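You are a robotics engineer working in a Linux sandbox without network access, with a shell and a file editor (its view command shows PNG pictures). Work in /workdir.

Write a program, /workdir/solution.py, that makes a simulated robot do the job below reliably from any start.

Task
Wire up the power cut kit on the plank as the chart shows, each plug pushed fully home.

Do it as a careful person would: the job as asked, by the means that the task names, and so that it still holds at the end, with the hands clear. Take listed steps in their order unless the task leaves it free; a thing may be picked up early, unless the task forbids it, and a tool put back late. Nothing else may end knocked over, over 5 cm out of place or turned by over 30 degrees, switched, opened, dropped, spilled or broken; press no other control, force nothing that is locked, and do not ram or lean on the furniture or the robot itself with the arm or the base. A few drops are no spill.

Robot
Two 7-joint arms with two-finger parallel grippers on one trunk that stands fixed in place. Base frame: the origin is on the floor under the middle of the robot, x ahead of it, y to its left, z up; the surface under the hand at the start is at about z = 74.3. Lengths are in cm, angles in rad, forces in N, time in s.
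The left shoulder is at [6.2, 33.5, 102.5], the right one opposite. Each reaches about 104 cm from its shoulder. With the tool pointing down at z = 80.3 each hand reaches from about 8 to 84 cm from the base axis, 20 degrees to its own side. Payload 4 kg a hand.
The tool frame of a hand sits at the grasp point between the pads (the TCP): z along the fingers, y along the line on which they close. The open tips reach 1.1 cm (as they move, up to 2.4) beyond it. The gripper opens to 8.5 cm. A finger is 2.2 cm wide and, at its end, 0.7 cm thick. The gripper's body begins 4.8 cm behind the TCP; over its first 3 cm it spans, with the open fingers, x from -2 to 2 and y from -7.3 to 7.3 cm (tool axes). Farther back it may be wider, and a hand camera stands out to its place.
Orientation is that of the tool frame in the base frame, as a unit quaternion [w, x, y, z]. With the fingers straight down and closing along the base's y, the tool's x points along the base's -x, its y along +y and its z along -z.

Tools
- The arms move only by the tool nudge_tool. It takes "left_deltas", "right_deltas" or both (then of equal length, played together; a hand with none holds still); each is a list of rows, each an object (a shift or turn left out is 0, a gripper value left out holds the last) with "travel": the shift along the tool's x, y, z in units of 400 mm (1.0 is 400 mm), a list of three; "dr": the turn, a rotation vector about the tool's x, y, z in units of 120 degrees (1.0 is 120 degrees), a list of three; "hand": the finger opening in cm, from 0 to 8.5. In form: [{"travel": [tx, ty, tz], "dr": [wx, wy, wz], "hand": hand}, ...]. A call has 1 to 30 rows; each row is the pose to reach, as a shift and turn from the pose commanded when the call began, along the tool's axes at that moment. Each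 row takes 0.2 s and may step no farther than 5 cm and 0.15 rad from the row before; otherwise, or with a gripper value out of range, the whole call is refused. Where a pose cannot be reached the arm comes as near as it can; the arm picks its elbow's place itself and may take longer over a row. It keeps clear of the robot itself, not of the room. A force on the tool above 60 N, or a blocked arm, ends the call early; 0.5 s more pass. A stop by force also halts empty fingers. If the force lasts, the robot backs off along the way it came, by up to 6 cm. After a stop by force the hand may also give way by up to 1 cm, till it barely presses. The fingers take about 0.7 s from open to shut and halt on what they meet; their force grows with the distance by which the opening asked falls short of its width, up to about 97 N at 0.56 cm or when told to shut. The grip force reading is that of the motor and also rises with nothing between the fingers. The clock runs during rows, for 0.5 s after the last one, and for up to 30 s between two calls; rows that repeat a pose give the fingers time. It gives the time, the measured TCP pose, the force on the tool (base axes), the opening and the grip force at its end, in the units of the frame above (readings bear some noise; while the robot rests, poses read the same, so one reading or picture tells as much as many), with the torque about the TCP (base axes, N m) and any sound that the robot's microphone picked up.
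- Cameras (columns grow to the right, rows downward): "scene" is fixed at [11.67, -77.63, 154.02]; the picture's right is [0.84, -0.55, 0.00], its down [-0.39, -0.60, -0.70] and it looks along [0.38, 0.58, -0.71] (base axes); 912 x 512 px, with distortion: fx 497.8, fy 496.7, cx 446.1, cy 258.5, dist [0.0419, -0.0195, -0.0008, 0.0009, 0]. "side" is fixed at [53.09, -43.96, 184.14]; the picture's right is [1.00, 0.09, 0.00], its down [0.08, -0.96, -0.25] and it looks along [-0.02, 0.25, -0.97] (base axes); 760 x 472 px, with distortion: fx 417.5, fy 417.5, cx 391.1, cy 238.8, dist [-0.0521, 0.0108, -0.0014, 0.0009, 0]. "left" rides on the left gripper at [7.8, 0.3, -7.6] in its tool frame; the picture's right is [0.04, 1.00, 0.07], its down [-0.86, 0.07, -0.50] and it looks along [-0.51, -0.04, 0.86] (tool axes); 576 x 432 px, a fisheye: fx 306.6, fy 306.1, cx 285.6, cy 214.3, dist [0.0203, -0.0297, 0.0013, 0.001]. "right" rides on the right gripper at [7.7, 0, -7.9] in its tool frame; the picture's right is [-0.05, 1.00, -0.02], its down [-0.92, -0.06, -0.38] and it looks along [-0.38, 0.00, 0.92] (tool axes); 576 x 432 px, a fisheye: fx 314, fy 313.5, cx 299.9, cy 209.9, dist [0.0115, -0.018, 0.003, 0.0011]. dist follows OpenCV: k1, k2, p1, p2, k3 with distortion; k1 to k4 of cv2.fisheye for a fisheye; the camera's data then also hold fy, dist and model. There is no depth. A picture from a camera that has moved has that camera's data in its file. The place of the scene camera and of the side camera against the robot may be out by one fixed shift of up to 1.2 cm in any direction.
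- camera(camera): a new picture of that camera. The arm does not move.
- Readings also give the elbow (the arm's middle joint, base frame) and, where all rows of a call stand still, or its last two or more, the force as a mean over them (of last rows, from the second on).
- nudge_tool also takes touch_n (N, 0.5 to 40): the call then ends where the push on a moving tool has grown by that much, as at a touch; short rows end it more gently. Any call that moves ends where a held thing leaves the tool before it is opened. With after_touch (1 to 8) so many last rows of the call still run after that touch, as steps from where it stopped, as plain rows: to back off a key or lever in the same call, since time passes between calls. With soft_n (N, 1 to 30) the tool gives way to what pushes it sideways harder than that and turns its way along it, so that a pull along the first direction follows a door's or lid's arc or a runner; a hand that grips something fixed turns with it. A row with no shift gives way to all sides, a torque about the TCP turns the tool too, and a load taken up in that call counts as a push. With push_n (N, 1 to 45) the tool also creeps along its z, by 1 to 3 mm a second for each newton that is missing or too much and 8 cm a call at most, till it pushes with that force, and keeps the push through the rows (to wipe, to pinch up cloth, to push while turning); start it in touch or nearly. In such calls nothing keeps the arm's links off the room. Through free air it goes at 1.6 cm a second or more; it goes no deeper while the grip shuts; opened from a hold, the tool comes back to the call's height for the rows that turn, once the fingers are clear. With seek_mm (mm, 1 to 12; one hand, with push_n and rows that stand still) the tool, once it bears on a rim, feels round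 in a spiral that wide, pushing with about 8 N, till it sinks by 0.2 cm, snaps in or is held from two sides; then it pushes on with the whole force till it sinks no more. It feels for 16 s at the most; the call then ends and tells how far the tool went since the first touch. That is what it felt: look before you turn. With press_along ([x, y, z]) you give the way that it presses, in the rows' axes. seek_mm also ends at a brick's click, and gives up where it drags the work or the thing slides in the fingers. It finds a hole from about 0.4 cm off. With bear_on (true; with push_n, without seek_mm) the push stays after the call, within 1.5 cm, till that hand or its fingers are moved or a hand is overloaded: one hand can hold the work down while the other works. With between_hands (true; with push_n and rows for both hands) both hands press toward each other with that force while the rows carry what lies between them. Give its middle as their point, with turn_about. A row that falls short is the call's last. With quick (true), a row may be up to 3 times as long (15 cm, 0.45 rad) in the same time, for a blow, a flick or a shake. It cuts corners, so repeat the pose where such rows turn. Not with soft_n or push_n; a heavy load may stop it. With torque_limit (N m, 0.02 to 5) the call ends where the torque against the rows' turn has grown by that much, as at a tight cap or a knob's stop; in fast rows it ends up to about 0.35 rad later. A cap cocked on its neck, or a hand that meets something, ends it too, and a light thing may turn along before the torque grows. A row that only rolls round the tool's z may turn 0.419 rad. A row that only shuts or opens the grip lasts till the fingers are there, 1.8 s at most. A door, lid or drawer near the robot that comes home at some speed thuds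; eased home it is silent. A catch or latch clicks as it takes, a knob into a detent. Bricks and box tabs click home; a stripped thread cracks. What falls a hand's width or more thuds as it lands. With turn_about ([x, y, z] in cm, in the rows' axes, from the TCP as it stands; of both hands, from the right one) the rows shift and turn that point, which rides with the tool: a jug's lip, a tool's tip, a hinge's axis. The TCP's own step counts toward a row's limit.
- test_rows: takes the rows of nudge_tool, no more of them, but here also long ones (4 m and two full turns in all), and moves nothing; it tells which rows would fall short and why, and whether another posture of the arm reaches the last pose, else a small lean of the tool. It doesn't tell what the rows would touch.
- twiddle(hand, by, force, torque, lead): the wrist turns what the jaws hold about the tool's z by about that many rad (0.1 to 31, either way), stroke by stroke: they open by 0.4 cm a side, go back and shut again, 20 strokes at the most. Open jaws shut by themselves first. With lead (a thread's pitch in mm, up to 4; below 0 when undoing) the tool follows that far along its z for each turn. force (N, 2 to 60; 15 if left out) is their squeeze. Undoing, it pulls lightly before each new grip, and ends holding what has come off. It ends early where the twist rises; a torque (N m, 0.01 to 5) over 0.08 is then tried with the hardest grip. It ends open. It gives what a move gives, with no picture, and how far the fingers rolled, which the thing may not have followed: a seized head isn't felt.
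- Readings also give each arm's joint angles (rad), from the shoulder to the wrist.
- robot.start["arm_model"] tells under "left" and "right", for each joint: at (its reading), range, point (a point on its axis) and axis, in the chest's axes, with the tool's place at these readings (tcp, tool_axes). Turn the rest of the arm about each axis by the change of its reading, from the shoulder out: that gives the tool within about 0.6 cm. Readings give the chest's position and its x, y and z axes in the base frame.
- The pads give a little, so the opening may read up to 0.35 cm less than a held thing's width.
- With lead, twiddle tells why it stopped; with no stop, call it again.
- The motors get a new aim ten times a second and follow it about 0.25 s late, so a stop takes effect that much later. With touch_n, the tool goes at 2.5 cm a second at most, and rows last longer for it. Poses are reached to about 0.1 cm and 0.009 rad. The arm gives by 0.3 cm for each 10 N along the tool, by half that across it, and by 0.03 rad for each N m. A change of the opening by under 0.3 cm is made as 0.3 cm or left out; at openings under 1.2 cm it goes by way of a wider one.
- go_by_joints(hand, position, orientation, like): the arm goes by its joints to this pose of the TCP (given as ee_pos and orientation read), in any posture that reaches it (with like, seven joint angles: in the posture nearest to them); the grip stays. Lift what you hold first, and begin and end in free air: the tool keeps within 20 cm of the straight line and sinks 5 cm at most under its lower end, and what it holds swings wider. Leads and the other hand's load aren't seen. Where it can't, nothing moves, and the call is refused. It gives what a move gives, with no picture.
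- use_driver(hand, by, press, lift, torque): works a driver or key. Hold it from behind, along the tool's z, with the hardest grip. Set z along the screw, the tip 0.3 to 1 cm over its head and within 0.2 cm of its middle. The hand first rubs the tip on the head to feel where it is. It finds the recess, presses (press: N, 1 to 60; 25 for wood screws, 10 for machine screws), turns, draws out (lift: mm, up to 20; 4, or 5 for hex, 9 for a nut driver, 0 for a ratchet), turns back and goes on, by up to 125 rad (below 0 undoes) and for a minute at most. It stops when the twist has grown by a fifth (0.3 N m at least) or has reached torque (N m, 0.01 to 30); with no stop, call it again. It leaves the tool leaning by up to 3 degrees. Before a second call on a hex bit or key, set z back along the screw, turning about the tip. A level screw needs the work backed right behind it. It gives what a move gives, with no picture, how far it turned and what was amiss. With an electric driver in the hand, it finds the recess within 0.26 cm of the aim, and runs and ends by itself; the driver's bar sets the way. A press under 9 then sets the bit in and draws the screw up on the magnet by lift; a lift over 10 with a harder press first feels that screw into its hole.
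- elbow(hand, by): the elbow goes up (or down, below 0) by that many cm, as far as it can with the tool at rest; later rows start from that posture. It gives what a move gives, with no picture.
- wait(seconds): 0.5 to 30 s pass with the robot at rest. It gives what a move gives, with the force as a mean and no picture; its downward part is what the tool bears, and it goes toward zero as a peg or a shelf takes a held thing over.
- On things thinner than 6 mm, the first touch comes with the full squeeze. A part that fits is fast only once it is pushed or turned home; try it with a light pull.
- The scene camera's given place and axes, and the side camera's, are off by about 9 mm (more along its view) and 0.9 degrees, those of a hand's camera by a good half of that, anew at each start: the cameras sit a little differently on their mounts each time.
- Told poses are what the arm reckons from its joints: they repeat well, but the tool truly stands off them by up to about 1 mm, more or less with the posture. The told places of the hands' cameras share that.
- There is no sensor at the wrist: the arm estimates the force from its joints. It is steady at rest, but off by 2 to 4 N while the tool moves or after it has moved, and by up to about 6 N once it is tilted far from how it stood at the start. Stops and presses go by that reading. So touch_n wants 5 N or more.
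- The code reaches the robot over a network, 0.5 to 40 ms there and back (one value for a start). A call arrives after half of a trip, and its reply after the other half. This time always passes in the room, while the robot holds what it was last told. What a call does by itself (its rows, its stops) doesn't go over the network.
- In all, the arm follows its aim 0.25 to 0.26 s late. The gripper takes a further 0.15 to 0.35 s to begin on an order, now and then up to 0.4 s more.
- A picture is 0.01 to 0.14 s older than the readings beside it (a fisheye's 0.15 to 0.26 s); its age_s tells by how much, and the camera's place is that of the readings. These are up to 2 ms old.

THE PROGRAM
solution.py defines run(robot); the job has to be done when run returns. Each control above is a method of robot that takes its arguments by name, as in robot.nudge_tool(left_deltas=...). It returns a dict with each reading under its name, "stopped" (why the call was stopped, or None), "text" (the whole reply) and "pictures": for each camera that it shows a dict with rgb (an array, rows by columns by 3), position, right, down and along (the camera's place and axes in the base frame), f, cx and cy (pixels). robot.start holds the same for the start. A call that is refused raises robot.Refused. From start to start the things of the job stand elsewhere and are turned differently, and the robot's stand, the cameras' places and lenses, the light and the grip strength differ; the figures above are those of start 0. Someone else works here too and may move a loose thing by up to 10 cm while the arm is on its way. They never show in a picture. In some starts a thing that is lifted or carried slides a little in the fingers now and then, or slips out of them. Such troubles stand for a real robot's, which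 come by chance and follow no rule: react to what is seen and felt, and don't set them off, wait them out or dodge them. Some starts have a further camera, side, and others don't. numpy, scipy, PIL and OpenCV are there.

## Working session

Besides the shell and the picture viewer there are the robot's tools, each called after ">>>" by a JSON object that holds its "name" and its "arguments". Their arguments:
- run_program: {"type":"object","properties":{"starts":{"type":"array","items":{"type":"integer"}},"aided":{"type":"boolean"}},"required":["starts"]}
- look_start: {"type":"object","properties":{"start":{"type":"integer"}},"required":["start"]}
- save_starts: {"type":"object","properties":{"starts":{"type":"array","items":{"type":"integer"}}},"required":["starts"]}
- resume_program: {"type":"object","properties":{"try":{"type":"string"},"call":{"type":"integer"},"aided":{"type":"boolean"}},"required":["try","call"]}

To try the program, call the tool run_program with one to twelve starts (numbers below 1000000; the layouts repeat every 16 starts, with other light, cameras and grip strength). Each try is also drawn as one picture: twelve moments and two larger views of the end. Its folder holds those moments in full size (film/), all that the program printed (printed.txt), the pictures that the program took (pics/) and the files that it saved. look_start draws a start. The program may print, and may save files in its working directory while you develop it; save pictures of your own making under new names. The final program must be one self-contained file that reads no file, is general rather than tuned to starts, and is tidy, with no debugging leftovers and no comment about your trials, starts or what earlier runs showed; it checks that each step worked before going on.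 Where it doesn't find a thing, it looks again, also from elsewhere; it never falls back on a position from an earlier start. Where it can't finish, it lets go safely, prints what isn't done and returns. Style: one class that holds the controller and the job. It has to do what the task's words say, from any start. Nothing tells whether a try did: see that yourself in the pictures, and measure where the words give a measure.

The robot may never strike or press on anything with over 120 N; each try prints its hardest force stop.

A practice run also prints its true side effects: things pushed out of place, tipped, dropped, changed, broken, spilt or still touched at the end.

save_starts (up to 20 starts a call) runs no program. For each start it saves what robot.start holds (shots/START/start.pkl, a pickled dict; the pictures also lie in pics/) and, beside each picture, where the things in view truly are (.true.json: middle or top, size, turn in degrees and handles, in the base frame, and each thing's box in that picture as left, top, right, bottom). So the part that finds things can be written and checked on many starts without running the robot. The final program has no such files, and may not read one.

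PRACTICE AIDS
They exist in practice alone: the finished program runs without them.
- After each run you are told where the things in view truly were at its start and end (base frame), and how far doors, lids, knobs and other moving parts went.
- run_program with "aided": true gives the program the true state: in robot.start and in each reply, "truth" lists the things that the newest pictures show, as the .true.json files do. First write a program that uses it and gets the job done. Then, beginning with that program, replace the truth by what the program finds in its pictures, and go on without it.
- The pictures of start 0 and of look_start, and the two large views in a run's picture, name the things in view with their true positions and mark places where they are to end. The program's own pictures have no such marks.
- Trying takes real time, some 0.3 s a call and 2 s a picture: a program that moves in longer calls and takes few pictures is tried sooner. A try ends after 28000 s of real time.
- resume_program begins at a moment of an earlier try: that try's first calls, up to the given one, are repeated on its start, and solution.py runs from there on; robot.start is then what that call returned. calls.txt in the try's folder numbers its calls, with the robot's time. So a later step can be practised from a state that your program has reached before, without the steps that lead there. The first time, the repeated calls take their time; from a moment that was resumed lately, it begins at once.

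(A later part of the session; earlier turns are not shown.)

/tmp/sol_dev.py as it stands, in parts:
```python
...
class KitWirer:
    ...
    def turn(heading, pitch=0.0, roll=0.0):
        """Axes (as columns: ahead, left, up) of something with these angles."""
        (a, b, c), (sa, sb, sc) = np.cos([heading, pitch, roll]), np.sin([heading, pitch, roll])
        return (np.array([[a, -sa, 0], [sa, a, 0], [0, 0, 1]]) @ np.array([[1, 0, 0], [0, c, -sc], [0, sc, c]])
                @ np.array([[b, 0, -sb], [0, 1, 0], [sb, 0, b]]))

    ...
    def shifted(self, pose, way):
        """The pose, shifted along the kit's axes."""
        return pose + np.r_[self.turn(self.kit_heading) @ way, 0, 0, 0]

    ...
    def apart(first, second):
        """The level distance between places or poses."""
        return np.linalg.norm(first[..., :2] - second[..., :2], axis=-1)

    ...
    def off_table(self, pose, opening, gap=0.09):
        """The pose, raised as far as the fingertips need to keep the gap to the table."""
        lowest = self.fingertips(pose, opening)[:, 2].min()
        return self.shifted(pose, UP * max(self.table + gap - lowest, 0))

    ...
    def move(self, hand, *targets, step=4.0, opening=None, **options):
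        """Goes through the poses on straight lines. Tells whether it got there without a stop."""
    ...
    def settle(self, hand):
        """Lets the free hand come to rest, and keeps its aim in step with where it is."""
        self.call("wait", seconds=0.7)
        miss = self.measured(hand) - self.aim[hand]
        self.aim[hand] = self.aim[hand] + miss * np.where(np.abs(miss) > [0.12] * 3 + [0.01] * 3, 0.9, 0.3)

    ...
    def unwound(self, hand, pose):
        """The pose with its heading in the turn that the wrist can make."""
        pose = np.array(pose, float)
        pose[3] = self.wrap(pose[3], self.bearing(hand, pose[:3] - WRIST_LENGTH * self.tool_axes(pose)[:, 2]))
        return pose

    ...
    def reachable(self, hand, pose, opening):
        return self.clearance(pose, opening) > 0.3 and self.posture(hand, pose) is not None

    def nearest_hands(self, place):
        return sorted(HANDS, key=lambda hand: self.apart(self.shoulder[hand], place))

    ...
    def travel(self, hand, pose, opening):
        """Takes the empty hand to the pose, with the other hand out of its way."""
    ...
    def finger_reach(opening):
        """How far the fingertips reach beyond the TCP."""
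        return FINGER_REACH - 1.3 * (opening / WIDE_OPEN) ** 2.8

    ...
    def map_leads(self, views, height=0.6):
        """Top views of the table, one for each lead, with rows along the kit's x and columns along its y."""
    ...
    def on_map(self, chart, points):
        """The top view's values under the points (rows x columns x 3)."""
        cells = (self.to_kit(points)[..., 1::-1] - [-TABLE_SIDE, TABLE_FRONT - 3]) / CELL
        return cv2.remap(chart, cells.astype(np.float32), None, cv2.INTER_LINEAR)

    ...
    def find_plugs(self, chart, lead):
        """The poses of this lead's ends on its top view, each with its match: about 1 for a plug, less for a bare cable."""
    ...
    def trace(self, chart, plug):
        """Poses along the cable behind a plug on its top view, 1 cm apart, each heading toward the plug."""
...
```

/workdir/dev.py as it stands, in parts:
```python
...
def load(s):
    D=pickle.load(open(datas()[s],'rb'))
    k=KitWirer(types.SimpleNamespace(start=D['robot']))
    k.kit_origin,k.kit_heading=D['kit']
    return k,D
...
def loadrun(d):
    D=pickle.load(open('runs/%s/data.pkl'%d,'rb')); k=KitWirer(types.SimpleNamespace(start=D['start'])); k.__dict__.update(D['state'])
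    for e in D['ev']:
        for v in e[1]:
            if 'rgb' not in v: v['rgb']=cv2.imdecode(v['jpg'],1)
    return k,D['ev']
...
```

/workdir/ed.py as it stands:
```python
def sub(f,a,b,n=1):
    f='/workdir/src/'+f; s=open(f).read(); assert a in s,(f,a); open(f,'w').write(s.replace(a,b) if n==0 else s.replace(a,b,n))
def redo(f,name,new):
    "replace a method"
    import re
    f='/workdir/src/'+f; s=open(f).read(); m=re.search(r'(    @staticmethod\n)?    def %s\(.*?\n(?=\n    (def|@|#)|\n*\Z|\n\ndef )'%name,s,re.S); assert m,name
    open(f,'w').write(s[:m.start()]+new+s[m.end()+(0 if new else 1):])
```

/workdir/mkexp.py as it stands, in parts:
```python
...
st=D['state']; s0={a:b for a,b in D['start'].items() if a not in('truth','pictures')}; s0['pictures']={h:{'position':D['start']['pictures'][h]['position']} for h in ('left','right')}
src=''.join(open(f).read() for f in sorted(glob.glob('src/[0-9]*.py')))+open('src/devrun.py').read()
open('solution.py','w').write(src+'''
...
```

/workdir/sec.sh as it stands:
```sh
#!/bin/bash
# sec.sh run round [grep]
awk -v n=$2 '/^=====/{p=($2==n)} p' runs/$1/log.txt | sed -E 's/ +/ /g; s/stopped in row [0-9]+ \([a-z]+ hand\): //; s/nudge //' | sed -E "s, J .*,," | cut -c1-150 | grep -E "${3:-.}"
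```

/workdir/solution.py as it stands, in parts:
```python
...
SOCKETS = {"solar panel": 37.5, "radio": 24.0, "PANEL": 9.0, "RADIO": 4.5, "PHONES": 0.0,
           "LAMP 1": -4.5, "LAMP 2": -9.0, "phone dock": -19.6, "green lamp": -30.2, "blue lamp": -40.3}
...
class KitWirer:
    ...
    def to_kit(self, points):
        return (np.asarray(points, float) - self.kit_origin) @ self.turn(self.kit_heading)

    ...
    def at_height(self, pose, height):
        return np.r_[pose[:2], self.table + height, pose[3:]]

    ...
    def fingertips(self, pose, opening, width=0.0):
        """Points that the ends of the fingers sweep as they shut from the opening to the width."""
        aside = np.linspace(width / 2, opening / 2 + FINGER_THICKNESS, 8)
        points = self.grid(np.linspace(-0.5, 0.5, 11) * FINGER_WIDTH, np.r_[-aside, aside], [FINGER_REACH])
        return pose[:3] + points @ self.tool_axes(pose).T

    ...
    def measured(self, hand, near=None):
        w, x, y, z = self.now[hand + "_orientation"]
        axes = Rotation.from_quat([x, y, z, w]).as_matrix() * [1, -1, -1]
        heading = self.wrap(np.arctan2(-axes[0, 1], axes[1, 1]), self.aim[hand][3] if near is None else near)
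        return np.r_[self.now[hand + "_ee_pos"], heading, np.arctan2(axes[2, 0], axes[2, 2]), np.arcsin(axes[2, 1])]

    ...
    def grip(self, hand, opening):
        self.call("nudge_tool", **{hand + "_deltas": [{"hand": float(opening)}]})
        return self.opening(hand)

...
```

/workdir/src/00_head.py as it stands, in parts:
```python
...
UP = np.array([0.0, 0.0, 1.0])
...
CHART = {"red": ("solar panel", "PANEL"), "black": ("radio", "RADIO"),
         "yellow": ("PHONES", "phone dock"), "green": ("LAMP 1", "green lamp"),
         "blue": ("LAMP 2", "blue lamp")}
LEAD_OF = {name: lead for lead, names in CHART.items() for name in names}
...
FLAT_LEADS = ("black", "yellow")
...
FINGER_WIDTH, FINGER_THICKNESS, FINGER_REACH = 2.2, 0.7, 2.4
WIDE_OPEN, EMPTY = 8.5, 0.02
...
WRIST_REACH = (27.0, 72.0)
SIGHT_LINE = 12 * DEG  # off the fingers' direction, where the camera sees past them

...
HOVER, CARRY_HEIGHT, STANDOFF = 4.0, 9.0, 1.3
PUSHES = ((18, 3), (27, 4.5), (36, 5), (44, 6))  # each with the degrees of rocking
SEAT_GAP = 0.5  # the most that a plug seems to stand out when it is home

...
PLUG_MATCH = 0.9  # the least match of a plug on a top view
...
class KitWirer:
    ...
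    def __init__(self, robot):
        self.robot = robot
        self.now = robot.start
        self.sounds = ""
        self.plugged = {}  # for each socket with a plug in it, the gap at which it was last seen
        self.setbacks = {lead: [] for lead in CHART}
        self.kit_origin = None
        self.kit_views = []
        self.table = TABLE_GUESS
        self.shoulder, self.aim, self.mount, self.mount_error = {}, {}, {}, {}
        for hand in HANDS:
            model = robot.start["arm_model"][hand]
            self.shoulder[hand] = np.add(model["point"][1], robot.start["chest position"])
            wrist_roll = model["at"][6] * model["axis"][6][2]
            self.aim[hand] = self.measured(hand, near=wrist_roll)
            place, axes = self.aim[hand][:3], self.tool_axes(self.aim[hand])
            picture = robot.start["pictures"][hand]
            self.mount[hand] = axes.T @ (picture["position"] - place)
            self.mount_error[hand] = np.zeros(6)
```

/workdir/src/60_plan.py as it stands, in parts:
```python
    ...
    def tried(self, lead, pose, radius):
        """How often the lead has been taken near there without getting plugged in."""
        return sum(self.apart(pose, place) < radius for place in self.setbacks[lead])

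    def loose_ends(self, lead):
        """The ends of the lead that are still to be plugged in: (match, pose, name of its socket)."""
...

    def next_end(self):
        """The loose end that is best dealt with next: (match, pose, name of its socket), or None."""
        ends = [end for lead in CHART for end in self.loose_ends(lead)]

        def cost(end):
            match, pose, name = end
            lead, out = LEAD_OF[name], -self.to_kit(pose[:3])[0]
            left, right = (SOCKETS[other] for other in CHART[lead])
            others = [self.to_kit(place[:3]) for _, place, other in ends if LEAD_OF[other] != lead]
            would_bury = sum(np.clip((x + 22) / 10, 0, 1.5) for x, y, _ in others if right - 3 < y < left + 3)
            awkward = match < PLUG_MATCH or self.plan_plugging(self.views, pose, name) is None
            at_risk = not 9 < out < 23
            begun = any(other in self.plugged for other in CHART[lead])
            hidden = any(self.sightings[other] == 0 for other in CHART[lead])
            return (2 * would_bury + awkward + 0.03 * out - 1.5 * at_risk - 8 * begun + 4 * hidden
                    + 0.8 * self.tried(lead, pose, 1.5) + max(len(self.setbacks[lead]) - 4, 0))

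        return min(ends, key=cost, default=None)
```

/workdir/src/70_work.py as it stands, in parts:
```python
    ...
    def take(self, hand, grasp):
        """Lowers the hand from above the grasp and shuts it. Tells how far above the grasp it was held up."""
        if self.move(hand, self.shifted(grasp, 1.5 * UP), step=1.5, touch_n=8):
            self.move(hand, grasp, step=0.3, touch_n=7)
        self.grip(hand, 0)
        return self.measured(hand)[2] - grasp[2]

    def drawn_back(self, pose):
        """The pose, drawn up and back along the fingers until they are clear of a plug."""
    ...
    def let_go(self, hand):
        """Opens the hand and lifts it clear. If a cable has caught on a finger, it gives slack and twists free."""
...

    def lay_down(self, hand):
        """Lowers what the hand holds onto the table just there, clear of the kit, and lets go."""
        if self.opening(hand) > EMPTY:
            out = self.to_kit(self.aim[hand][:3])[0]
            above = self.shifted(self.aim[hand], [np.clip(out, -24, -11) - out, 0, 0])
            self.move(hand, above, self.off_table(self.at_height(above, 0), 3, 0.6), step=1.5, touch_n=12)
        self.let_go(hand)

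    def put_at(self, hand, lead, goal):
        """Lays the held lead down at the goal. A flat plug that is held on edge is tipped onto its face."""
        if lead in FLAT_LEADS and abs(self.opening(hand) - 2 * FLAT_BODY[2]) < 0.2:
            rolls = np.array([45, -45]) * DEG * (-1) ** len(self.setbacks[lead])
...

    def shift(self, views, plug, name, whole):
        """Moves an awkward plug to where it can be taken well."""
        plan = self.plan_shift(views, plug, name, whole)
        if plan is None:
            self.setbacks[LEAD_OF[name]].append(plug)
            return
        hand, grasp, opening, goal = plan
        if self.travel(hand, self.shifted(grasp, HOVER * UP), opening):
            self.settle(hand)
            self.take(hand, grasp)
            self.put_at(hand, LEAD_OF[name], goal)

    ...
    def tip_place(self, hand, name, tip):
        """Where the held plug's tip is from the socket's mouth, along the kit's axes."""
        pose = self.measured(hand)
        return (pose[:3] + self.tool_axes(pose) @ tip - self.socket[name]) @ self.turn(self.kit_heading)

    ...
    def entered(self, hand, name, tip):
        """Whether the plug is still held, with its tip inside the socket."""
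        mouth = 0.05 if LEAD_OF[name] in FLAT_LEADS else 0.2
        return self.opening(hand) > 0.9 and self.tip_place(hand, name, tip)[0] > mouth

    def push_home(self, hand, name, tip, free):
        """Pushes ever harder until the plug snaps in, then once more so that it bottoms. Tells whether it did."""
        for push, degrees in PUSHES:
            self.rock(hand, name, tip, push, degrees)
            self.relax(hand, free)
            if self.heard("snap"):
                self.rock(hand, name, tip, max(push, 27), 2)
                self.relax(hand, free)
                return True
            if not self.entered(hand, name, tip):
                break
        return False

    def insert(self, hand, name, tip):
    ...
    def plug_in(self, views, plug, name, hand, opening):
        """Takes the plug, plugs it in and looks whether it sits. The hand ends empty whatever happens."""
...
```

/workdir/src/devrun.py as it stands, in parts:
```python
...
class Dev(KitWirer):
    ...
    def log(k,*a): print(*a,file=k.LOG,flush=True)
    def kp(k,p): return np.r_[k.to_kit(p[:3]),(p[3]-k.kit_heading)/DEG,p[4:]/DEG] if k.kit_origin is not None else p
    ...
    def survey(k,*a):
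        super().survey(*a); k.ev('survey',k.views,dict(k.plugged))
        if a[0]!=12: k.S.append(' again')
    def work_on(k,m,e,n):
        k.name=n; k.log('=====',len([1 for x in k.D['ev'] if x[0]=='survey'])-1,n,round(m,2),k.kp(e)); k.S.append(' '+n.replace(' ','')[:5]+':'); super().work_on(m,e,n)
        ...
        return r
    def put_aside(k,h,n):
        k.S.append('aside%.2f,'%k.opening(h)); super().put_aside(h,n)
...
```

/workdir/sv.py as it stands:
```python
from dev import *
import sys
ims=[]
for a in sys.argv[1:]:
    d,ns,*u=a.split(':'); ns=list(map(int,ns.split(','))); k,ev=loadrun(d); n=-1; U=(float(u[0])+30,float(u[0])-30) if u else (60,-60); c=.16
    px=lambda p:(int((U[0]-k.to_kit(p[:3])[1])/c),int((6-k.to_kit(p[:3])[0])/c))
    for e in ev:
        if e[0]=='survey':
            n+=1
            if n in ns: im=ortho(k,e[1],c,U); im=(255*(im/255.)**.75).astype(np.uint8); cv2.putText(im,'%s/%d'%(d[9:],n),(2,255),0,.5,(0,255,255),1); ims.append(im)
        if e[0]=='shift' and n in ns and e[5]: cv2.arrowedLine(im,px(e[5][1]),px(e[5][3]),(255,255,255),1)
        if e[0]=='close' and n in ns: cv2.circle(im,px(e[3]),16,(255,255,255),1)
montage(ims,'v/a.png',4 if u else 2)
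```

View /workdir/v/a.png

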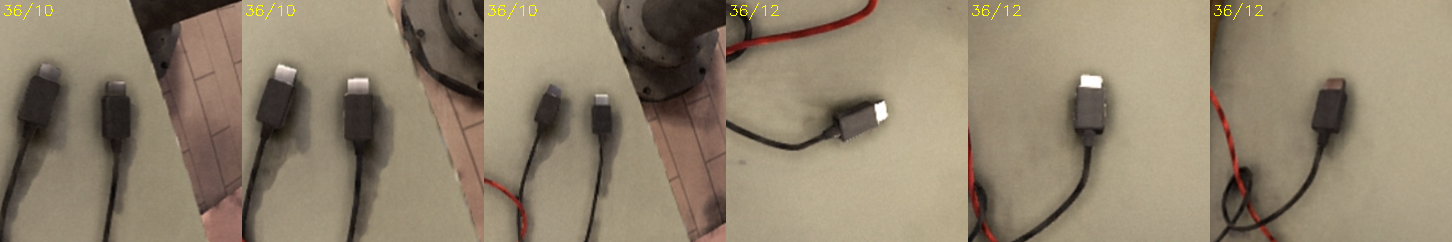

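```bash
cd /workdir && grep -h "ROCK 27" runs/01[45]_*/log.txt runs/026*/log.txt | sed 's/\[ */[/' | awk '{gsub(/\[/,"",$3); print $3}' | sort -n | head -8 | tr '\n' ' '
cat > e.py <<'E'
from ed import *
redo('70_work.py','entered','''    def entered(self, hand, name, tip, depth=ENTERED):
        """Whether the plug is still held, with its tip this deep in the socket."""
        return self.opening(hand) > 0.9 and self.tip_place(hand, name, tip)[0] > depth
''')
sub('70_work.py','''        for push, degrees in PUSHES:
''','''        depth = 0.05 if LEAD_OF[name] in FLAT_LEADS else 0.2
        for push, degrees in PUSHES:
''')
sub('70_work.py','''            if not self.entered(hand, name, tip):
                break
        return False
''','''            if not self.entered(hand, name, tip, depth):
                break
            depth = ENTERED
        return False
''')
sub('00_head.py','SEAT_GAP =','ENTERED = 0.3  # the depth from which a tip is surely in its socket\nSEAT_GAP =')
sub('60_plan.py','''    def next_end(self):''','''    def plan_spreading(self, plug, lead):
        """The hand and the pose that put the shut fingers into the fold of a lead whose plugs lie together; or None."""
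        chart, folds = self.charts[lead], []
        if self.plugged.keys() & CHART[lead] or any(match > PLUG_MATCH and self.apart(other, plug) > 3
                                                    for match, other in self.find_plugs(chart, lead)):
            return None
        for strand, side in product(self.trace(chart, plug)[:15], (1, -1)):
            widths, aside = np.arange(1.6, 7, 0.1), side * self.turn(strand[3])[:, 1]
            colour = self.on_map(chart, strand[:3] + np.outer(widths, aside)[None])[0]
            if colour.max() > max(0.25, 2 * colour[0]):
                width = widths[colour.argmax()]
                folds.append((width, np.r_[strand[:3] + aside * width / 2, strand[3:]]))
        folds.sort(key=lambda fold: -min(fold[0], 2.7))
        for (width, fold), hand, back in product(folds, self.nearest_hands(plug), (0, np.pi)):
            pose = self.unwound(hand, self.off_table(fold + [0, 0, 0, back, 0, 0], 0, 0))
            if not self.tried(lead, fold, 1) and self.reachable(hand, pose, SPREAD):
                self.setbacks[lead].append(fold)
                return hand, pose
        return None

    def next_end(self):''')
sub('00_head.py','SIGHT_LINE =','SPREAD = 4.5  # the opening that parts the strands of a folded lead\nSIGHT_LINE =')
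sub('70_work.py','''    def shift(self, views''','''    def spread(self, hand, pose):
        """Parts the strands of a folded lead by opening the fingers between them."""
        above = self.shifted(pose, HOVER * UP)
        if self.travel(hand, above, 0):
            self.settle(hand)
            self.take(hand, pose)
            for opening in np.linspace(1.5, SPREAD, 3):
                self.move(hand, self.shifted(pose, (self.finger_reach(opening) - FINGER_REACH) * UP), opening=opening, touch_n=7)
            self.move(hand, above, step=1.5)

    def shift(self, views''')
sub('70_work.py','''        if plan is None:
            self.shift(views, end if plug is None else plug, name, plug is not None)
            return
        self.plug_in(views, plug, name, *plan)
        if name not in self.plugged:
            self.setbacks[lead].append(plug)
''','''        if plan is not None:
            self.plug_in(views, plug, name, *plan)
            if name not in self.plugged:
                self.setbacks[lead].append(plug)
        elif spreading := self.plan_spreading(end, lead):
            self.spread(*spreading)
        else:
            self.shift(views, end if plug is None else plug, name, plug is not None)
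''')
sub('devrun.py','''    def put_aside(k''','''    def spread(k,h,p):
        k.S.append('(spread)'); k.log('SPREAD',k.kp(p)); k.ev('shift',[],None,p,0,(h,p,0,p+np.r_[2*k.turn(p[3])[:,0],0,0,0])); super().spread(h,p)
    def put_aside(k''')
E
python3 e.py; cat > t27.py <<'E'
from dev import *
for d,lead,ns in (('026_start35','blue',(0,1,6,7,8,9,16,19,20,21,23)),('026_start38','green',(0,13,15,17,20,23,25))):
    k,ev=loadrun(d); S=[e for e in ev if e[0]=='survey']
    for n in ns:
        k.views=S[n][1]; k.plugged=S[n][2]; k.charts=k.map_leads(k.views)
        for m,e,nm in k.loose_ends(lead):
            k.setbacks[lead]=[]; r=k.plan_spreading(e,lead); print(d,n,nm,round(m,2),kp(k,e)[[0,1,3]],r and (r[0],kp(k,r[1])[[0,1,3]]))
E
python3 t27.py
```

```text
0.18 0.39 0.64 0.65 0.7 0.73 0.73 0.75 026_start35 0 LAMP 2 1.15 [-7.5 -2.2 90. ] None
026_start35 0 blue lamp 1.17 [-6.   -3.55 97.5 ] None
026_start35 1 LAMP 2 1.07 [-13.05  -2.2   75.  ] ('right', array([-13.87, -18.15,  84.17]))
026_start35 1 blue lamp 1.11 [-12.3  -4.   75. ] ('right', array([-13.72, -20.07, 107.09]))
026_start35 6 LAMP 2 1.08 [-17.25  -0.4  120.  ] None
026_start35 6 blue lamp 1.12 [-15.6  -1.  112.5] None
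026_start35 7 LAMP 2 1.09 [-20.25  -4.9   67.5 ] ('right', array([-23.3 , -19.66,  72.08]))
026_start35 7 blue lamp 1.09 [-19.5   -5.95  75.  ] ('right', array([-23.34, -19.62,  88.75]))
026_start35 8 LAMP 2 1.12 [-15.3   -1.75  67.5 ] ('right', array([-19.69, -15.17,  62.92]))
026_start35 8 blue lamp 1.12 [-14.4  -3.1  67.5] ('right', array([-19.76, -15.13,  76.67]))
026_start35 9 LAMP 2 1.07 [-20.25   2.3   67.5 ] ('right', array([-23.91, -11.32,  67.5 ]))
026_start35 9 blue lamp 1.13 [-19.35   0.8   67.5 ] ('right', array([-24.06, -11.51,  81.25]))
026_start35 16 LAMP 2 1.11 [-16.2  -1.6  67.5] ('right', array([-21.54, -14.66,  58.33]))
026_start35 16 blue lamp 1.12 [-15.45  -3.1   67.5 ] ('right', array([-21.6 , -14.73,  72.08]))
026_start35 19 LAMP 2 1.08 [-13.2   5.3  67.5] ('left', array([-18.57,  -7.75,  58.33]))
026_start35 19 blue lamp 1.18 [-12.45   3.8   67.5 ] ('left', array([-18.64,  -7.7 ,  67.5 ]))
026_start35 20 LAMP 2 1.1 [-13.35   4.25  15.  ] ('left', array([-18.56,   0.8 ,  15.  ]))
026_start35 20 blue lamp 1.11 [-13.8    6.35  60.  ] ('left', array([-19.94,  -0.33,  55.42]))
026_start35 21 LAMP 2 0.87 [ -28.65    1.55 -165.  ] None
026_start35 21 blue lamp 1.03 [-13.65   7.25  22.5 ] ('left', array([-25.27,   1.16,  17.92]))
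026_start35 23 LAMP 2 0.82 [ -28.5    1.7 -165. ] None
026_start35 23 blue lamp 1.02 [-13.95   7.1   22.5 ] ('left', array([-25.52,   1.11,  22.5 ]))
026_start38 0 LAMP 1 1.13 [-14.25 -40.3  -90.  ] ('right', array([-15.92, -26.31, -62.5 ]))
026_start38 0 green lamp 1.05 [-12.45 -41.2  -82.5 ] ('right', array([-15.87, -26.35, -59.58]))
026_start38 13 LAMP 1 1.09 [-15.3  -45.85 -75.  ] ('right', array([-19.76, -32.37, -56.67]))
026_start38 13 green lamp 1.1 [-13.2 -46.  -60. ] ('right', array([-19.71, -32.33, -55.42]))
026_start38 15 LAMP 1 1.11 [-11.7 -46.6 -60. ] ('right', array([-18.96, -35.56, -78.33]))
026_start38 15 green lamp 1.02 [ -9.9 -45.7 -15. ] ('right', array([-18.95, -35.54, -74.59]))
026_start38 17 LAMP 1 1.05 [-12.   -38.95   7.5 ] ('right', array([-23.6 , -33.93, -56.67]))
026_start38 17 green lamp 1.08 [-13.2 -40.9 -37.5] ('right', array([-23.93, -33.25, -23.75]))
026_start38 20 LAMP 1 1.06 [-12.6  -30.55 -15.  ] ('right', array([-24.78, -29.53,  12.5 ]))
026_start38 20 green lamp 1.06 [-12.45 -28.45  37.5 ] ('right', array([-24.27, -29.6 ,  14.58]))
026_start38 23 LAMP 1 0.98 [-13.5  -20.65   0.  ] ('right', array([-25.46, -22.73,  27.5 ]))
026_start38 23 green lamp 1.05 [-13.95 -18.55  52.5 ] ('right', array([-24.91, -22.59,  29.58]))
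026_start38 25 LAMP 1 0.97 [-14.25 -18.55   7.5 ] ('right', array([-27.98, -21.42,  25.83]))
026_start38 25 green lamp 1.15 [-15.3 -16.   60. ] ('right', array([-27.48, -21.35,  23.33]))
```

```bash
cd /workdir && cat > e.py <<'E'
from ed import *
redo('60_plan.py','plan_spreading','''    def folds(self, plug, lead):
        """Poses between the two strands of a lead whose plugs lie together, those with the most room first."""
        chart, widths, folds = self.charts[lead], np.arange(1.6, 7, 0.1), []
        parted = any(match > PLUG_MATCH and self.apart(other, plug) > 3 for match, other in self.find_plugs(chart, lead))
        if parted or self.plugged.keys() & CHART[lead]:
            return []
        for strand, side in product(self.trace(chart, plug)[4:15], (1, -1)):
            across = strand[:3] + np.outer(side * widths, self.turn(strand[3])[:, 1])
            colour = self.on_map(chart, across[None])[0]
            if colour.max() > max(0.25, 2 * colour[0]):
                folds.append(np.r_[(strand[:3] + across[colour.argmax()]) / 2, strand[3:]])
        return sorted(folds, key=lambda fold: max(self.on_map(chart, self.fingertips(fold, 0.5)[None]).mean(), 0.02))

    def plan_spreading(self, plug, lead):
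        """The hand and the pose that put the shut fingers into the fold of a lead, or None."""
        for fold, hand, back in product(self.folds(plug, lead), self.nearest_hands(plug), (0, np.pi)):
            pose = self.unwound(hand, self.off_table(fold + [0, 0, 0, back, 0, 0], 0, 0))
            if not self.tried(lead, fold, 1) and self.reachable(hand, pose, SPREAD):
                self.setbacks[lead].append(fold)
                return hand, pose
        return None
''')
E
python3 e.py; python3 t27.py | cut -c10- | awk 'NR%2==0'; cat > src/exp_twin.py <<'E'

def wire_up(k):
    k.survey(12,(12,36))
    def d(l):
        e=k.loose_ends(l); return k.apart(e[0][1],e[1][1]) if len(e)==2 else 0
    lead=min(CHART,key=d); k.S.append('%s %.1f'%(lead,d(lead)))
    f=k.loose_ends; k.loose_ends=lambda l:f(l) if l==lead else []
    for i in range(6):
        k.work_on(*k.next_end())
        if len(k.plugged)==2: break
        k.survey(12,(12,36))
    k.plugged=dict.fromkeys(SOCKETS,0)
Dev.wire_up=wire_up
E
cat src/[0-9]*.py src/devrun.py src/exp_twin.py > solution.py
```

```text
35 0 blue lamp 1.17 [-6.   -3.55 97.5 ] None
35 1 blue lamp 1.11 [-12.3  -4.   75. ] ('right', array([-13.72, -20.07, 107.09]))
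35 6 blue lamp 1.12 [-15.6  -1.  112.5] None
35 7 blue lamp 1.09 [-19.5   -5.95  75.  ] ('right', array([-23.34, -19.62,  88.75]))
35 8 blue lamp 1.12 [-14.4  -3.1  67.5] ('right', array([-19.76, -15.13,  76.67]))
35 9 blue lamp 1.13 [-19.35   0.8   67.5 ] ('right', array([-24.31, -12.48,  81.25]))
35 16 blue lamp 1.12 [-15.45  -3.1   67.5 ] ('right', array([-21.6 , -14.73,  72.08]))
35 19 blue lamp 1.18 [-12.45   3.8   67.5 ] ('left', array([-18.64,  -7.7 ,  67.5 ]))
35 20 blue lamp 1.11 [-13.8    6.35  60.  ] ('left', array([-20.54,  -0.98,  50.83]))
35 21 blue lamp 1.03 [-13.65   7.25  22.5 ] ('left', array([-26.79,   0.22,  27.08]))
35 23 blue lamp 1.02 [-13.95   7.1   22.5 ] ('left', array([-27.23,   0.02,  22.5 ]))
38 0 green lamp 1.05 [-12.45 -41.2  -82.5 ] ('right', array([-16.07, -25.47, -64.17]))
38 13 green lamp 1.1 [-13.2 -46.  -60. ] ('right', array([-19.71, -32.33, -55.42]))
38 15 green lamp 1.02 [ -9.9 -45.7 -15. ] ('right', array([-18.95, -35.54, -74.59]))
38 17 green lamp 1.08 [-13.2 -40.9 -37.5] ('right', array([-23.93, -33.25, -23.75]))
38 20 green lamp 1.06 [-12.45 -28.45  37.5 ] ('right', array([-25.34, -29.46,  14.58]))
38 23 green lamp 1.05 [-13.95 -18.55  52.5 ] ('right', array([-24.91, -22.59,  29.58]))
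38 25 green lamp 1.15 [-15.3 -16.   60. ] ('right', array([-27.48, -21.35,  23.33]))
```

>>> {"name": "run_program", "arguments": {"starts": [35,38], "aided": true}}

```text
start 35: the program ran to its end; ended at 423 s after 206 calls; force stops 0; side effects: none; picture: runs/027_start35/film.png
truly, at the start (base frame, cm): red lead middle [62.3, 30.0, 75.0]; red plug middle [58.8, 19.1, 75.4], turned 163.0 degrees; red plug middle [69.7, 18.0, 75.4], turned -153.0 degrees; black lead middle [56.0, 10.3, 75.0]; black plug middle [56.1, -0.7, 75.3], turned -154.0 degrees; black plug middle [64.1, 3.6, 75.3], turned -164.0 degrees; yellow lead middle [49.0, -13.7, 75.3]; yellow plug middle [40.9, -9.2, 75.3], turned 31.0 degrees; yellow plug middle [44.8, -3.0, 75.3], turned 34.0 degrees; green lead middle [49.6, -23.0, 75.2]; green plug middle [50.1, -29.8, 75.4], turned 165.0 degrees; green plug middle [42.9, -35.0, 75.4], turned 170.0 degrees; blue lead middle [63.1, -19.9, 75.0]; blue plug middle [61.8, -6.4, 75.4], turned -6.0 degrees; blue plug middle [63.1, -8.0, 75.4], turned 3.0 degrees
truly, at the end (base frame, cm): red lead middle [62.3, 30.0, 75.0]; red plug middle [58.8, 19.1, 75.4], turned 163.0 degrees; red plug middle [69.7, 18.0, 75.4], turned -153.0 degrees; black lead middle [56.0, 10.3, 75.0]; black plug middle [56.1, -0.7, 75.3], turned -154.0 degrees; black plug middle [64.1, 3.6, 75.3], turned -164.0 degrees; yellow lead middle [49.0, -13.7, 75.3]; yellow plug middle [40.9, -9.2, 75.3], turned 31.0 degrees; yellow plug middle [44.8, -3.0, 75.3], turned 34.0 degrees; green lead middle [49.6, -23.0, 75.2]; green plug middle [50.1, -29.8, 75.4], turned 165.0 degrees; green plug middle [42.9, -35.0, 75.4], turned 169.0 degrees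; blue lead middle [56.1, -29.3, 76.7]; blue plug middle [67.2, -13.9, 79.4], turned -97.0 degrees; blue plug middle [63.0, -44.7, 79.4], turned -98.0 degrees
[noway]blue 2.1 bluel:(kit) LAMP2:0. bluel:0. 454

start 38: the program ran to its end; ended at 373 s after 200 calls; force stops 0; side effects: none; picture: runs/027_start38/film.png
truly, at the start (base frame, cm): red lead middle [51.1, 37.2, 75.1]; red plug middle [53.9, 25.0, 75.4], turned -153.0 degrees; red plug middle [62.8, 30.5, 75.4], turned -127.0 degrees; black lead middle [45.5, 37.3, 75.1]; black plug middle [42.7, 28.3, 75.2], turned 179.0 degrees; black plug middle [45.2, 26.7, 75.2], turned 173.0 degrees; yellow lead middle [48.2, 12.3, 75.0]; yellow plug middle [53.8, 19.9, 75.2], turned -8.0 degrees; yellow plug middle [58.2, 14.6, 75.2], turned -71.0 degrees; green lead middle [54.7, -21.1, 75.1]; green plug middle [57.7, -32.6, 75.4], turned -169.0 degrees; green plug middle [56.0, -31.9, 75.4], turned -176.0 degrees; blue lead middle [63.6, -15.2, 75.0]; blue plug middle [53.9, -5.6, 75.4], turned 27.0 degrees; blue plug middle [64.8, -2.0, 75.4], turned 57.0 degrees
truly, at the end (base frame, cm): red lead middle [51.1, 37.2, 75.1]; red plug middle [53.9, 25.0, 75.4], turned -153.0 degrees; red plug middle [62.8, 30.5, 75.4], turned -127.0 degrees; black lead middle [45.5, 37.3, 75.1]; black plug middle [42.7, 28.3, 75.2], turned 179.0 degrees; black plug middle [45.2, 26.7, 75.2], turned 173.0 degrees; yellow lead middle [48.2, 12.3, 75.0]; yellow plug middle [53.8, 19.9, 75.2], turned -8.0 degrees; yellow plug middle [58.2, 14.6, 75.2], turned -71.0 degrees; green lead middle [59.4, -8.8, 77.5]; green plug middle [68.8, -21.4, 79.4], turned -89.0 degrees; green plug middle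 [68.3, 4.0, 79.5], turned -88.0 degrees; blue lead middle [64.0, -15.3, 75.0]; blue plug middle [54.4, -5.9, 75.4], turned 31.0 degrees; blue plug middle [64.8, -2.1, 75.4], turned 56.0 degrees
[noway]green 2.0 green:(spread)take0.0/0.0, LAMP1:01. green:0.[noway] 402
```

```bash
cd /workdir && python3 sv.py 027_start38:0,1:-38 027_start35:0,1:-5; ./sec.sh 027_start38 0 | grep -A9 SPREAD; ./sec.sh 026_start35 13 | grep -A12 SHIFT
```

```text
SPREAD [-16.03 -25.47 2.4 -64.17 0. 0. ]
 r [-15.92 -25.52 6.41 -64.41 0. -0. ] [ 0.8 -2.5 0.7] 0.0 162.3
 r [-16.02 -25.53 3.94 -64.41 -0.06 0.1 ] [-0.4 -0.2 1.1] 0.0 165.0
 r [-15.95 -25.46 2.45 -64.41 -0.06 0.1 ] [ 1.5 -1.3 0.4] 0.0 166.5
 r [-15.96 -25.45 2.44 -64.41 -0.06 0.1 ] [ 1.2 -1.4 0.3] 0.0 167.2
TAKE 0.04 0.0
 r [-15.96 -25.45 2.44 -64.41 -0.06 0.1 ] [ 1.3 -1.3 0.4] 1.49 168.3
 r [-15.97 -25.46 2.33 -64.41 0.04 0.16] [ 1.7 -1.2 1.7] 3.01 169.4
 r [-15.99 -25.46 2.2 -64.41 0.04 0.16] [ 1. -1. 1.2] 4.5 170.6
 r [-16.05 -25.49 6.41 -64.41 0.04 0.16] [ 1.1 -0.1 -1.5] 4.5 171.7
SHIFT ('left', array([ -7.88, 10.72, 2.35, -57.62, 0. , 0. ]), 1.6, array([-14. , 11. , 2.65, -57.62, 0. , 0. ]))
 l [ -7.82 10.77 6.41 -57.74 0.06 -0.1 ] [-0.3 1.2 -0.4] 1.59 1201.1
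 l [ -7.82 10.73 3.87 -57.74 0.06 -0.1 ] [0.3 1.8 1.4] 1.59 1203.9
 l [ -7.79 10.72 2.4 -57.74 0.06 -0.1 ] [0. 0.9 1.4] 1.59 1205.4
 l [ -7.83 10.66 2.4 -57.58 0.16 -0.03] [2.8 0.3 2.4] 0.59 1207.5
TAKE 0.05 0.59
 l [ -9.52 10.74 8.94 -57.49 0.13 0.22] [ 2.2 0.6 -2.1] 0.59 1211.8 the force on the tool changed by as much as was asked; the c
 l [-10.19 10.74 8.75 -57.23 0.4 0.66] [ 1.6 0.1 -1.3] 0.59 1213.2 the force on the tool changed by as much as was asked; the c
 l [-10.3 10.74 8.84 -57.23 0.4 0.66] [-0.3 1.7 0.7] 1.59 1214.3 thud
 l [-10.3 10.75 13.85 -57.17 0.49 0.72] [0.1 1.2 0.1] 1.59 1216.9
 l [-10.27 10.76 16.06 -57.17 0.49 0.72] [-0.8 0.2 -0.4] 1.59 1218.4
 l [-18.93 11.71 27.19 -0.05 8.96 0.04] [ 0.3 1.3 -0.9] 8.51 1220.7
 l [-18.87 35.78 27.07 -0.07 8.64 -0.21] [-0.7 0.8 0.5] 8.51 1223.9
```

View /workdir/v/a.png

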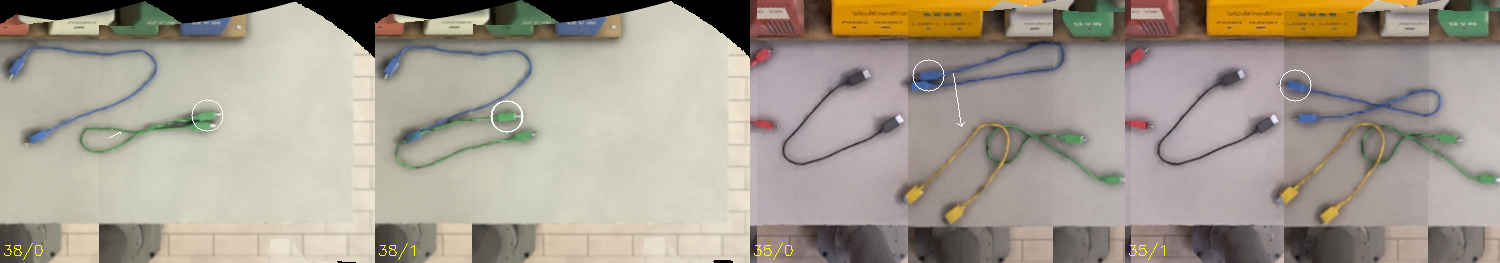

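```bash
cd /workdir && awk -v n=13 '/^=====/{p=($2==n)} p' runs/026_start35/log.txt | grep -A12 SHIFT | sed -E 's/stopped.*J/ STOP J/; s/ +/ /g' | cut -c1-170; python3 sv.py 026_start35:13,14:10 026_start38:0,1:20; cp v/a.png v/b.png; ls runs/027_start38/film; cat runs/027_start38/calls.txt | sed -n 95,112p | cut -c1-150
```

```text
SHIFT ('left', array([ -7.88, 10.72, 2.35, -57.62, 0. , 0. ]), 1.6, array([-14. , 11. , 2.65, -57.62, 0. , 0. ]))
 nudge l [ -7.82 10.77 6.41 -57.74 0.06 -0.1 ] [-0.3 1.2 -0.4] 1.59 1201.1 J [ 0.4 1. -0.1 1. 0.1 1.1 0.7]
 nudge l [ -7.82 10.73 3.87 -57.74 0.06 -0.1 ] [0.3 1.8 1.4] 1.59 1203.9 J [ 0.4 1. -0.1 1.1 0.1 1.1 0.7]
 nudge l [ -7.79 10.72 2.4 -57.74 0.06 -0.1 ] [0. 0.9 1.4] 1.59 1205.4 J [ 0.4 1. -0.1 1.1 0.1 1. 0.7]
 nudge l [ -7.83 10.66 2.4 -57.58 0.16 -0.03] [2.8 0.3 2.4] 0.59 1207.5 J [ 0.4 1. -0.1 1.1 0.1 1. 0.7]
TAKE 0.05 0.59
 nudge l [ -9.52 10.74 8.94 -57.49 0.13 0.22] [ 2.2 0.6 -2.1] 0.59 1211.8 STOP J [ 0.4 0.9 -0.1 1.1 0.1 1.1 0.7]
 nudge l [-10.19 10.74 8.75 -57.23 0.4 0.66] [ 1.6 0.1 -1.3] 0.59 1213.2 STOP J [ 0.4 0.9 -0.1 1.2 0.1 1.1 0.6]
 nudge l [-10.3 10.74 8.84 -57.23 0.4 0.66] [-0.3 1.7 0.7] 1.59 1214.3 thud J [ 0.4 0.9 -0.1 1.2 0.1 1.1 0.6]
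 nudge l [-10.3 10.75 13.85 -57.17 0.49 0.72] [0.1 1.2 0.1] 1.59 1216.9 J [ 0.4 0.8 -0.1 1.1 0.1 1.2 0.6]
 nudge l [-10.27 10.76 16.06 -57.17 0.49 0.72] [-0.8 0.2 -0.4] 1.59 1218.4 J [ 0.4 0.8 -0.1 1.1 0.1 1.2 0.6]
 nudge l [-18.93 11.71 27.19 -0.05 8.96 0.04] [ 0.3 1.3 -0.9] 8.51 1220.7 J [ 0.6 0.4 0.1 1.4 -0. 1.2 -0.3]
 nudge l [-18.87 35.78 27.07 -0.07 8.64 -0.21] [-0.7 0.8 0.5] 8.51 1223.9 J [ 0.1 0.4 0.2 1.5 -0.1 1.1 0.2]
00_0s.png
01_23s.png
02_47s.png
03_75s.png
04_96s.png
05_118s.png
06_149s.png
07_176s.png
08_223s.png
09_266s.png
10_330s.png
11_373s.png
95 186.8 s nudge_tool
96 188.0 s wait
97 188.0 s camera
98 192.2 s nudge_tool
99 193.4 s wait
100 193.4 s camera
101 194.9 s nudge_tool
102 196.1 s wait
103 196.1 s camera
104 197.4 s nudge_tool
105 198.7 s wait
106 198.7 s camera
107 200.8 s nudge_tool
108 202.0 s wait
109 202.0 s camera
110 203.8 s nudge_tool
111 205.3 s nudge_tool
112 206.8 s nudge_tool
```

View /workdir/v/b.png

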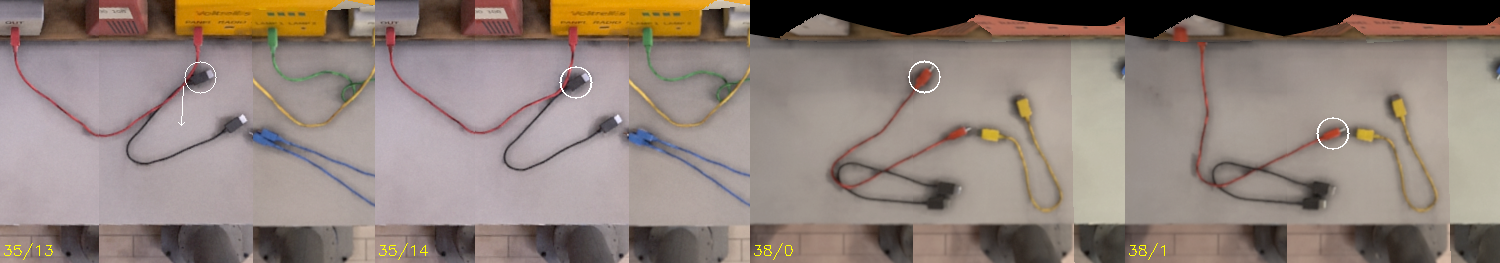

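```bash
cd /workdir && cat > e.py <<'E'
from ed import *
redo('70_work.py','lay_down','''    def lay_down(self, hand):
        """Lets go of what the hand holds on the table nearby or, if a cable holds it back, where it was taken."""
        out = self.to_kit(self.aim[hand][:3])[0]
        nearby = self.at_height(self.shifted(self.aim[hand], [np.clip(out, -24, -11) - out, 0, 0]), 0)
        for pose in (nearby, self.taken_at) if self.opening(hand) > EMPTY else ():
            below = self.off_table(pose, 3, 0.6)
            self.move(hand, self.at_height(below, self.aim[hand][2] - self.table), below, step=1.5, touch_n=12)
            if self.aim[hand][2] < below[2] + 1.5:
                break
        self.let_go(hand)
''')
sub('70_work.py','''        self.grip(hand, 0)
        return self.measured(hand)[2] - grasp[2]
''','''        self.grip(hand, 0)
        self.taken_at = grasp
        return self.measured(hand)[2] - grasp[2]
''')
sub('00_head.py','''        self.kit_origin = None
''','''        self.taken_at = None
        self.kit_origin = None
''')
redo('70_work.py','spread','''    def spread(self, hand, pose):
        """Parts the strands of a folded lead by opening the fingers between them."""
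        if self.travel(hand, self.shifted(pose, HOVER * UP), 0):
            self.settle(hand)
            self.take(hand, pose)
            for opening in np.linspace(1.5, SPREAD, 4):
                tips_down = self.shifted(pose, (self.finger_reach(opening) - FINGER_REACH) * UP)
                self.move(hand, tips_down, opening=opening, touch_n=7)
            self.move(hand, self.shifted(pose, 0.2 * UP))
            self.grip(hand, 1.2)
            self.let_go(hand)
''')
sub('00_head.py','SPREAD = 4.5','SPREAD = 6.0')
E
python3 e.py; cat src/[0-9]*.py src/devrun.py src/exp_twin.py > solution.py; ls shots | head -50 | tr '\n' ' '
```

```text
0 1 10 11 12 13 14 15 16 17 18 19 2 20 21 22 23 24 25 26 27 28 29 3 30 31 32 33 34 35 4 5 6 7 8 9 
```

>>> {"name": "save_starts", "arguments": {"starts": [200,201,202,203,204,205,206,207,208,209,210,211,212,213,214,215,216,217,218,219]}}

```text
shots/200: start.pkl, pics/000_scene.true.json, pics/000_right.true.json, pics/000_left.true.json, pics/000_side.true.json
shots/201: start.pkl, pics/000_scene.true.json, pics/000_right.true.json, pics/000_left.true.json, pics/000_side.true.json
shots/202: start.pkl, pics/000_scene.true.json, pics/000_right.true.json, pics/000_left.true.json, pics/000_side.true.json
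shots/203: start.pkl, pics/000_scene.true.json, pics/000_right.true.json, pics/000_left.true.json, pics/000_side.true.json
shots/204: start.pkl, pics/000_scene.true.json, pics/000_right.true.json, pics/000_left.true.json, pics/000_side.true.json
shots/205: start.pkl, pics/000_scene.true.json, pics/000_right.true.json, pics/000_left.true.json, pics/000_side.true.json
shots/206: start.pkl, pics/000_scene.true.json, pics/000_right.true.json, pics/000_left.true.json, pics/000_side.true.json
shots/207: start.pkl, pics/000_scene.true.json, pics/000_right.true.json, pics/000_left.true.json, pics/000_side.true.json
shots/208: start.pkl, pics/000_scene.true.json, pics/000_right.true.json, pics/000_left.true.json, pics/000_side.true.json
shots/209: start.pkl, pics/000_scene.true.json, pics/000_right.true.json, pics/000_left.true.json, pics/000_side.true.json
shots/210: start.pkl, pics/000_scene.true.json, pics/000_right.true.json, pics/000_left.true.json, pics/000_side.true.json
shots/211: start.pkl, pics/000_scene.true.json, pics/000_right.true.json, pics/000_left.true.json, pics/000_side.true.json
shots/212: start.pkl, pics/000_scene.true.json, pics/000_right.true.json, pics/000_left.true.json, pics/000_side.true.json
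shots/213: start.pkl, pics/000_scene.true.json, pics/000_right.true.json, pics/000_left.true.json, pics/000_side.true.json
shots/214: start.pkl, pics/000_scene.true.json, pics/000_right.true.json, pics/000_left.true.json, pics/000_side.true.json
shots/215: start.pkl, pics/000_scene.true.json, pics/000_right.true.json, pics/000_left.true.json, pics/000_side.true.json
shots/216: start.pkl, pics/000_scene.true.json, pics/000_right.true.json, pics/000_left.true.json, pics/000_side.true.json
shots/217: start.pkl, pics/000_scene.true.json, pics/000_right.true.json, pics/000_left.true.json, pics/000_side.true.json
shots/218: start.pkl, pics/000_scene.true.json, pics/000_right.true.json, pics/000_left.true.json, pics/000_side.true.json
shots/219: start.pkl, pics/000_scene.true.json, pics/000_right.true.json, pics/000_left.true.json, pics/000_side.true.json
```

>>> {"name": "save_starts", "arguments": {"starts": [220,221,222,223,224,225,226,227,228,229,230,231,232,233,234,235,236,237,238,239]}}

```text
shots/220: start.pkl, pics/000_scene.true.json, pics/000_right.true.json, pics/000_left.true.json, pics/000_side.true.json
shots/221: start.pkl, pics/000_scene.true.json, pics/000_right.true.json, pics/000_left.true.json, pics/000_side.true.json
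shots/222: start.pkl, pics/000_scene.true.json, pics/000_right.true.json, pics/000_left.true.json, pics/000_side.true.json
shots/223: start.pkl, pics/000_scene.true.json, pics/000_right.true.json, pics/000_left.true.json, pics/000_side.true.json
shots/224: start.pkl, pics/000_scene.true.json, pics/000_right.true.json, pics/000_left.true.json, pics/000_side.true.json
shots/225: start.pkl, pics/000_scene.true.json, pics/000_right.true.json, pics/000_left.true.json, pics/000_side.true.json
shots/226: start.pkl, pics/000_scene.true.json, pics/000_right.true.json, pics/000_left.true.json, pics/000_side.true.json
shots/227: start.pkl, pics/000_scene.true.json, pics/000_right.true.json, pics/000_left.true.json, pics/000_side.true.json
shots/228: start.pkl, pics/000_scene.true.json, pics/000_right.true.json, pics/000_left.true.json, pics/000_side.true.json
shots/229: start.pkl, pics/000_scene.true.json, pics/000_right.true.json, pics/000_left.true.json, pics/000_side.true.json
shots/230: start.pkl, pics/000_scene.true.json, pics/000_right.true.json, pics/000_left.true.json, pics/000_side.true.json
shots/231: start.pkl, pics/000_scene.true.json, pics/000_right.true.json, pics/000_left.true.json, pics/000_side.true.json
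shots/232: start.pkl, pics/000_scene.true.json, pics/000_right.true.json, pics/000_left.true.json, pics/000_side.true.json
shots/233: start.pkl, pics/000_scene.true.json, pics/000_right.true.json, pics/000_left.true.json, pics/000_side.true.json
shots/234: start.pkl, pics/000_scene.true.json, pics/000_right.true.json, pics/000_left.true.json, pics/000_side.true.json
shots/235: start.pkl, pics/000_scene.true.json, pics/000_right.true.json, pics/000_left.true.json, pics/000_side.true.json
shots/236: start.pkl, pics/000_scene.true.json, pics/000_right.true.json, pics/000_left.true.json, pics/000_side.true.json
shots/237: start.pkl, pics/000_scene.true.json, pics/000_right.true.json, pics/000_left.true.json, pics/000_side.true.json
shots/238: start.pkl, pics/000_scene.true.json, pics/000_right.true.json, pics/000_left.true.json, pics/000_side.true.json
shots/239: start.pkl, pics/000_scene.true.json, pics/000_right.true.json, pics/000_left.true.json, pics/000_side.true.json
```

```bash
cd /workdir && cat > t28.py <<'E'
import glob,json,numpy as np,os
out=[]
for d in sorted(os.listdir('shots'),key=int):
    T={}
    for f in glob.glob('shots/%s/pics/*.true.json'%d):
        J=json.load(open(f)); J=J if isinstance(J,list) else J.get('things',J)
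        for t in J:
            if t['name'].endswith('plug'): T[(t['name'],tuple(np.round(t['centre'],1)))]=t
    P=[(n.split()[0],np.array(t['centre']),t) for (n,_),t in T.items()]
    z=np.median([p[1][2] for p in P]); s=[]
    for i,a in enumerate(P):
        if a[1][2]>z+.7 or a[1][2]<z-.6: s.append('%s high %.1f'%(a[0],a[1][2]-z))
        for b in P[:i]:
            dd=np.linalg.norm(a[1]-b[1])
            if dd<2.5: s.append('%s/%s %.1f'%(a[0],b[0],dd))
    if s or len(P)<10: print(d,len(P),s)
E
python3 t28.py
```

```text
3 10 ['blue/blue 2.0']
6 10 ['green/green 1.7']
10 10 ['green/green 2.1']
14 10 ['green/green 2.2']
19 10 ['blue/blue 2.0']
22 10 ['black high -8.0', 'green/green 1.8']
26 10 ['green/green 2.1']
27 10 ['yellow/yellow 2.4']
30 10 ['green/green 2.0']
35 10 ['blue/blue 2.1']
202 10 ['green/green 2.1']
206 10 ['green/green 2.0']
211 10 ['blue/blue 2.0']
214 10 ['green/green 1.7']
218 10 ['green/green 2.1']
222 10 ['green/green 2.0']
227 10 ['blue/blue 2.1']
230 10 ['green/green 1.8']
234 10 ['green/green 2.1']
238 10 ['green/green 2.2']
```

```bash
cd /workdir && cat src/[0-9]*.py src/devrun.py > solution.py && python3 -c "import solution"
```

```text
(no output)
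```

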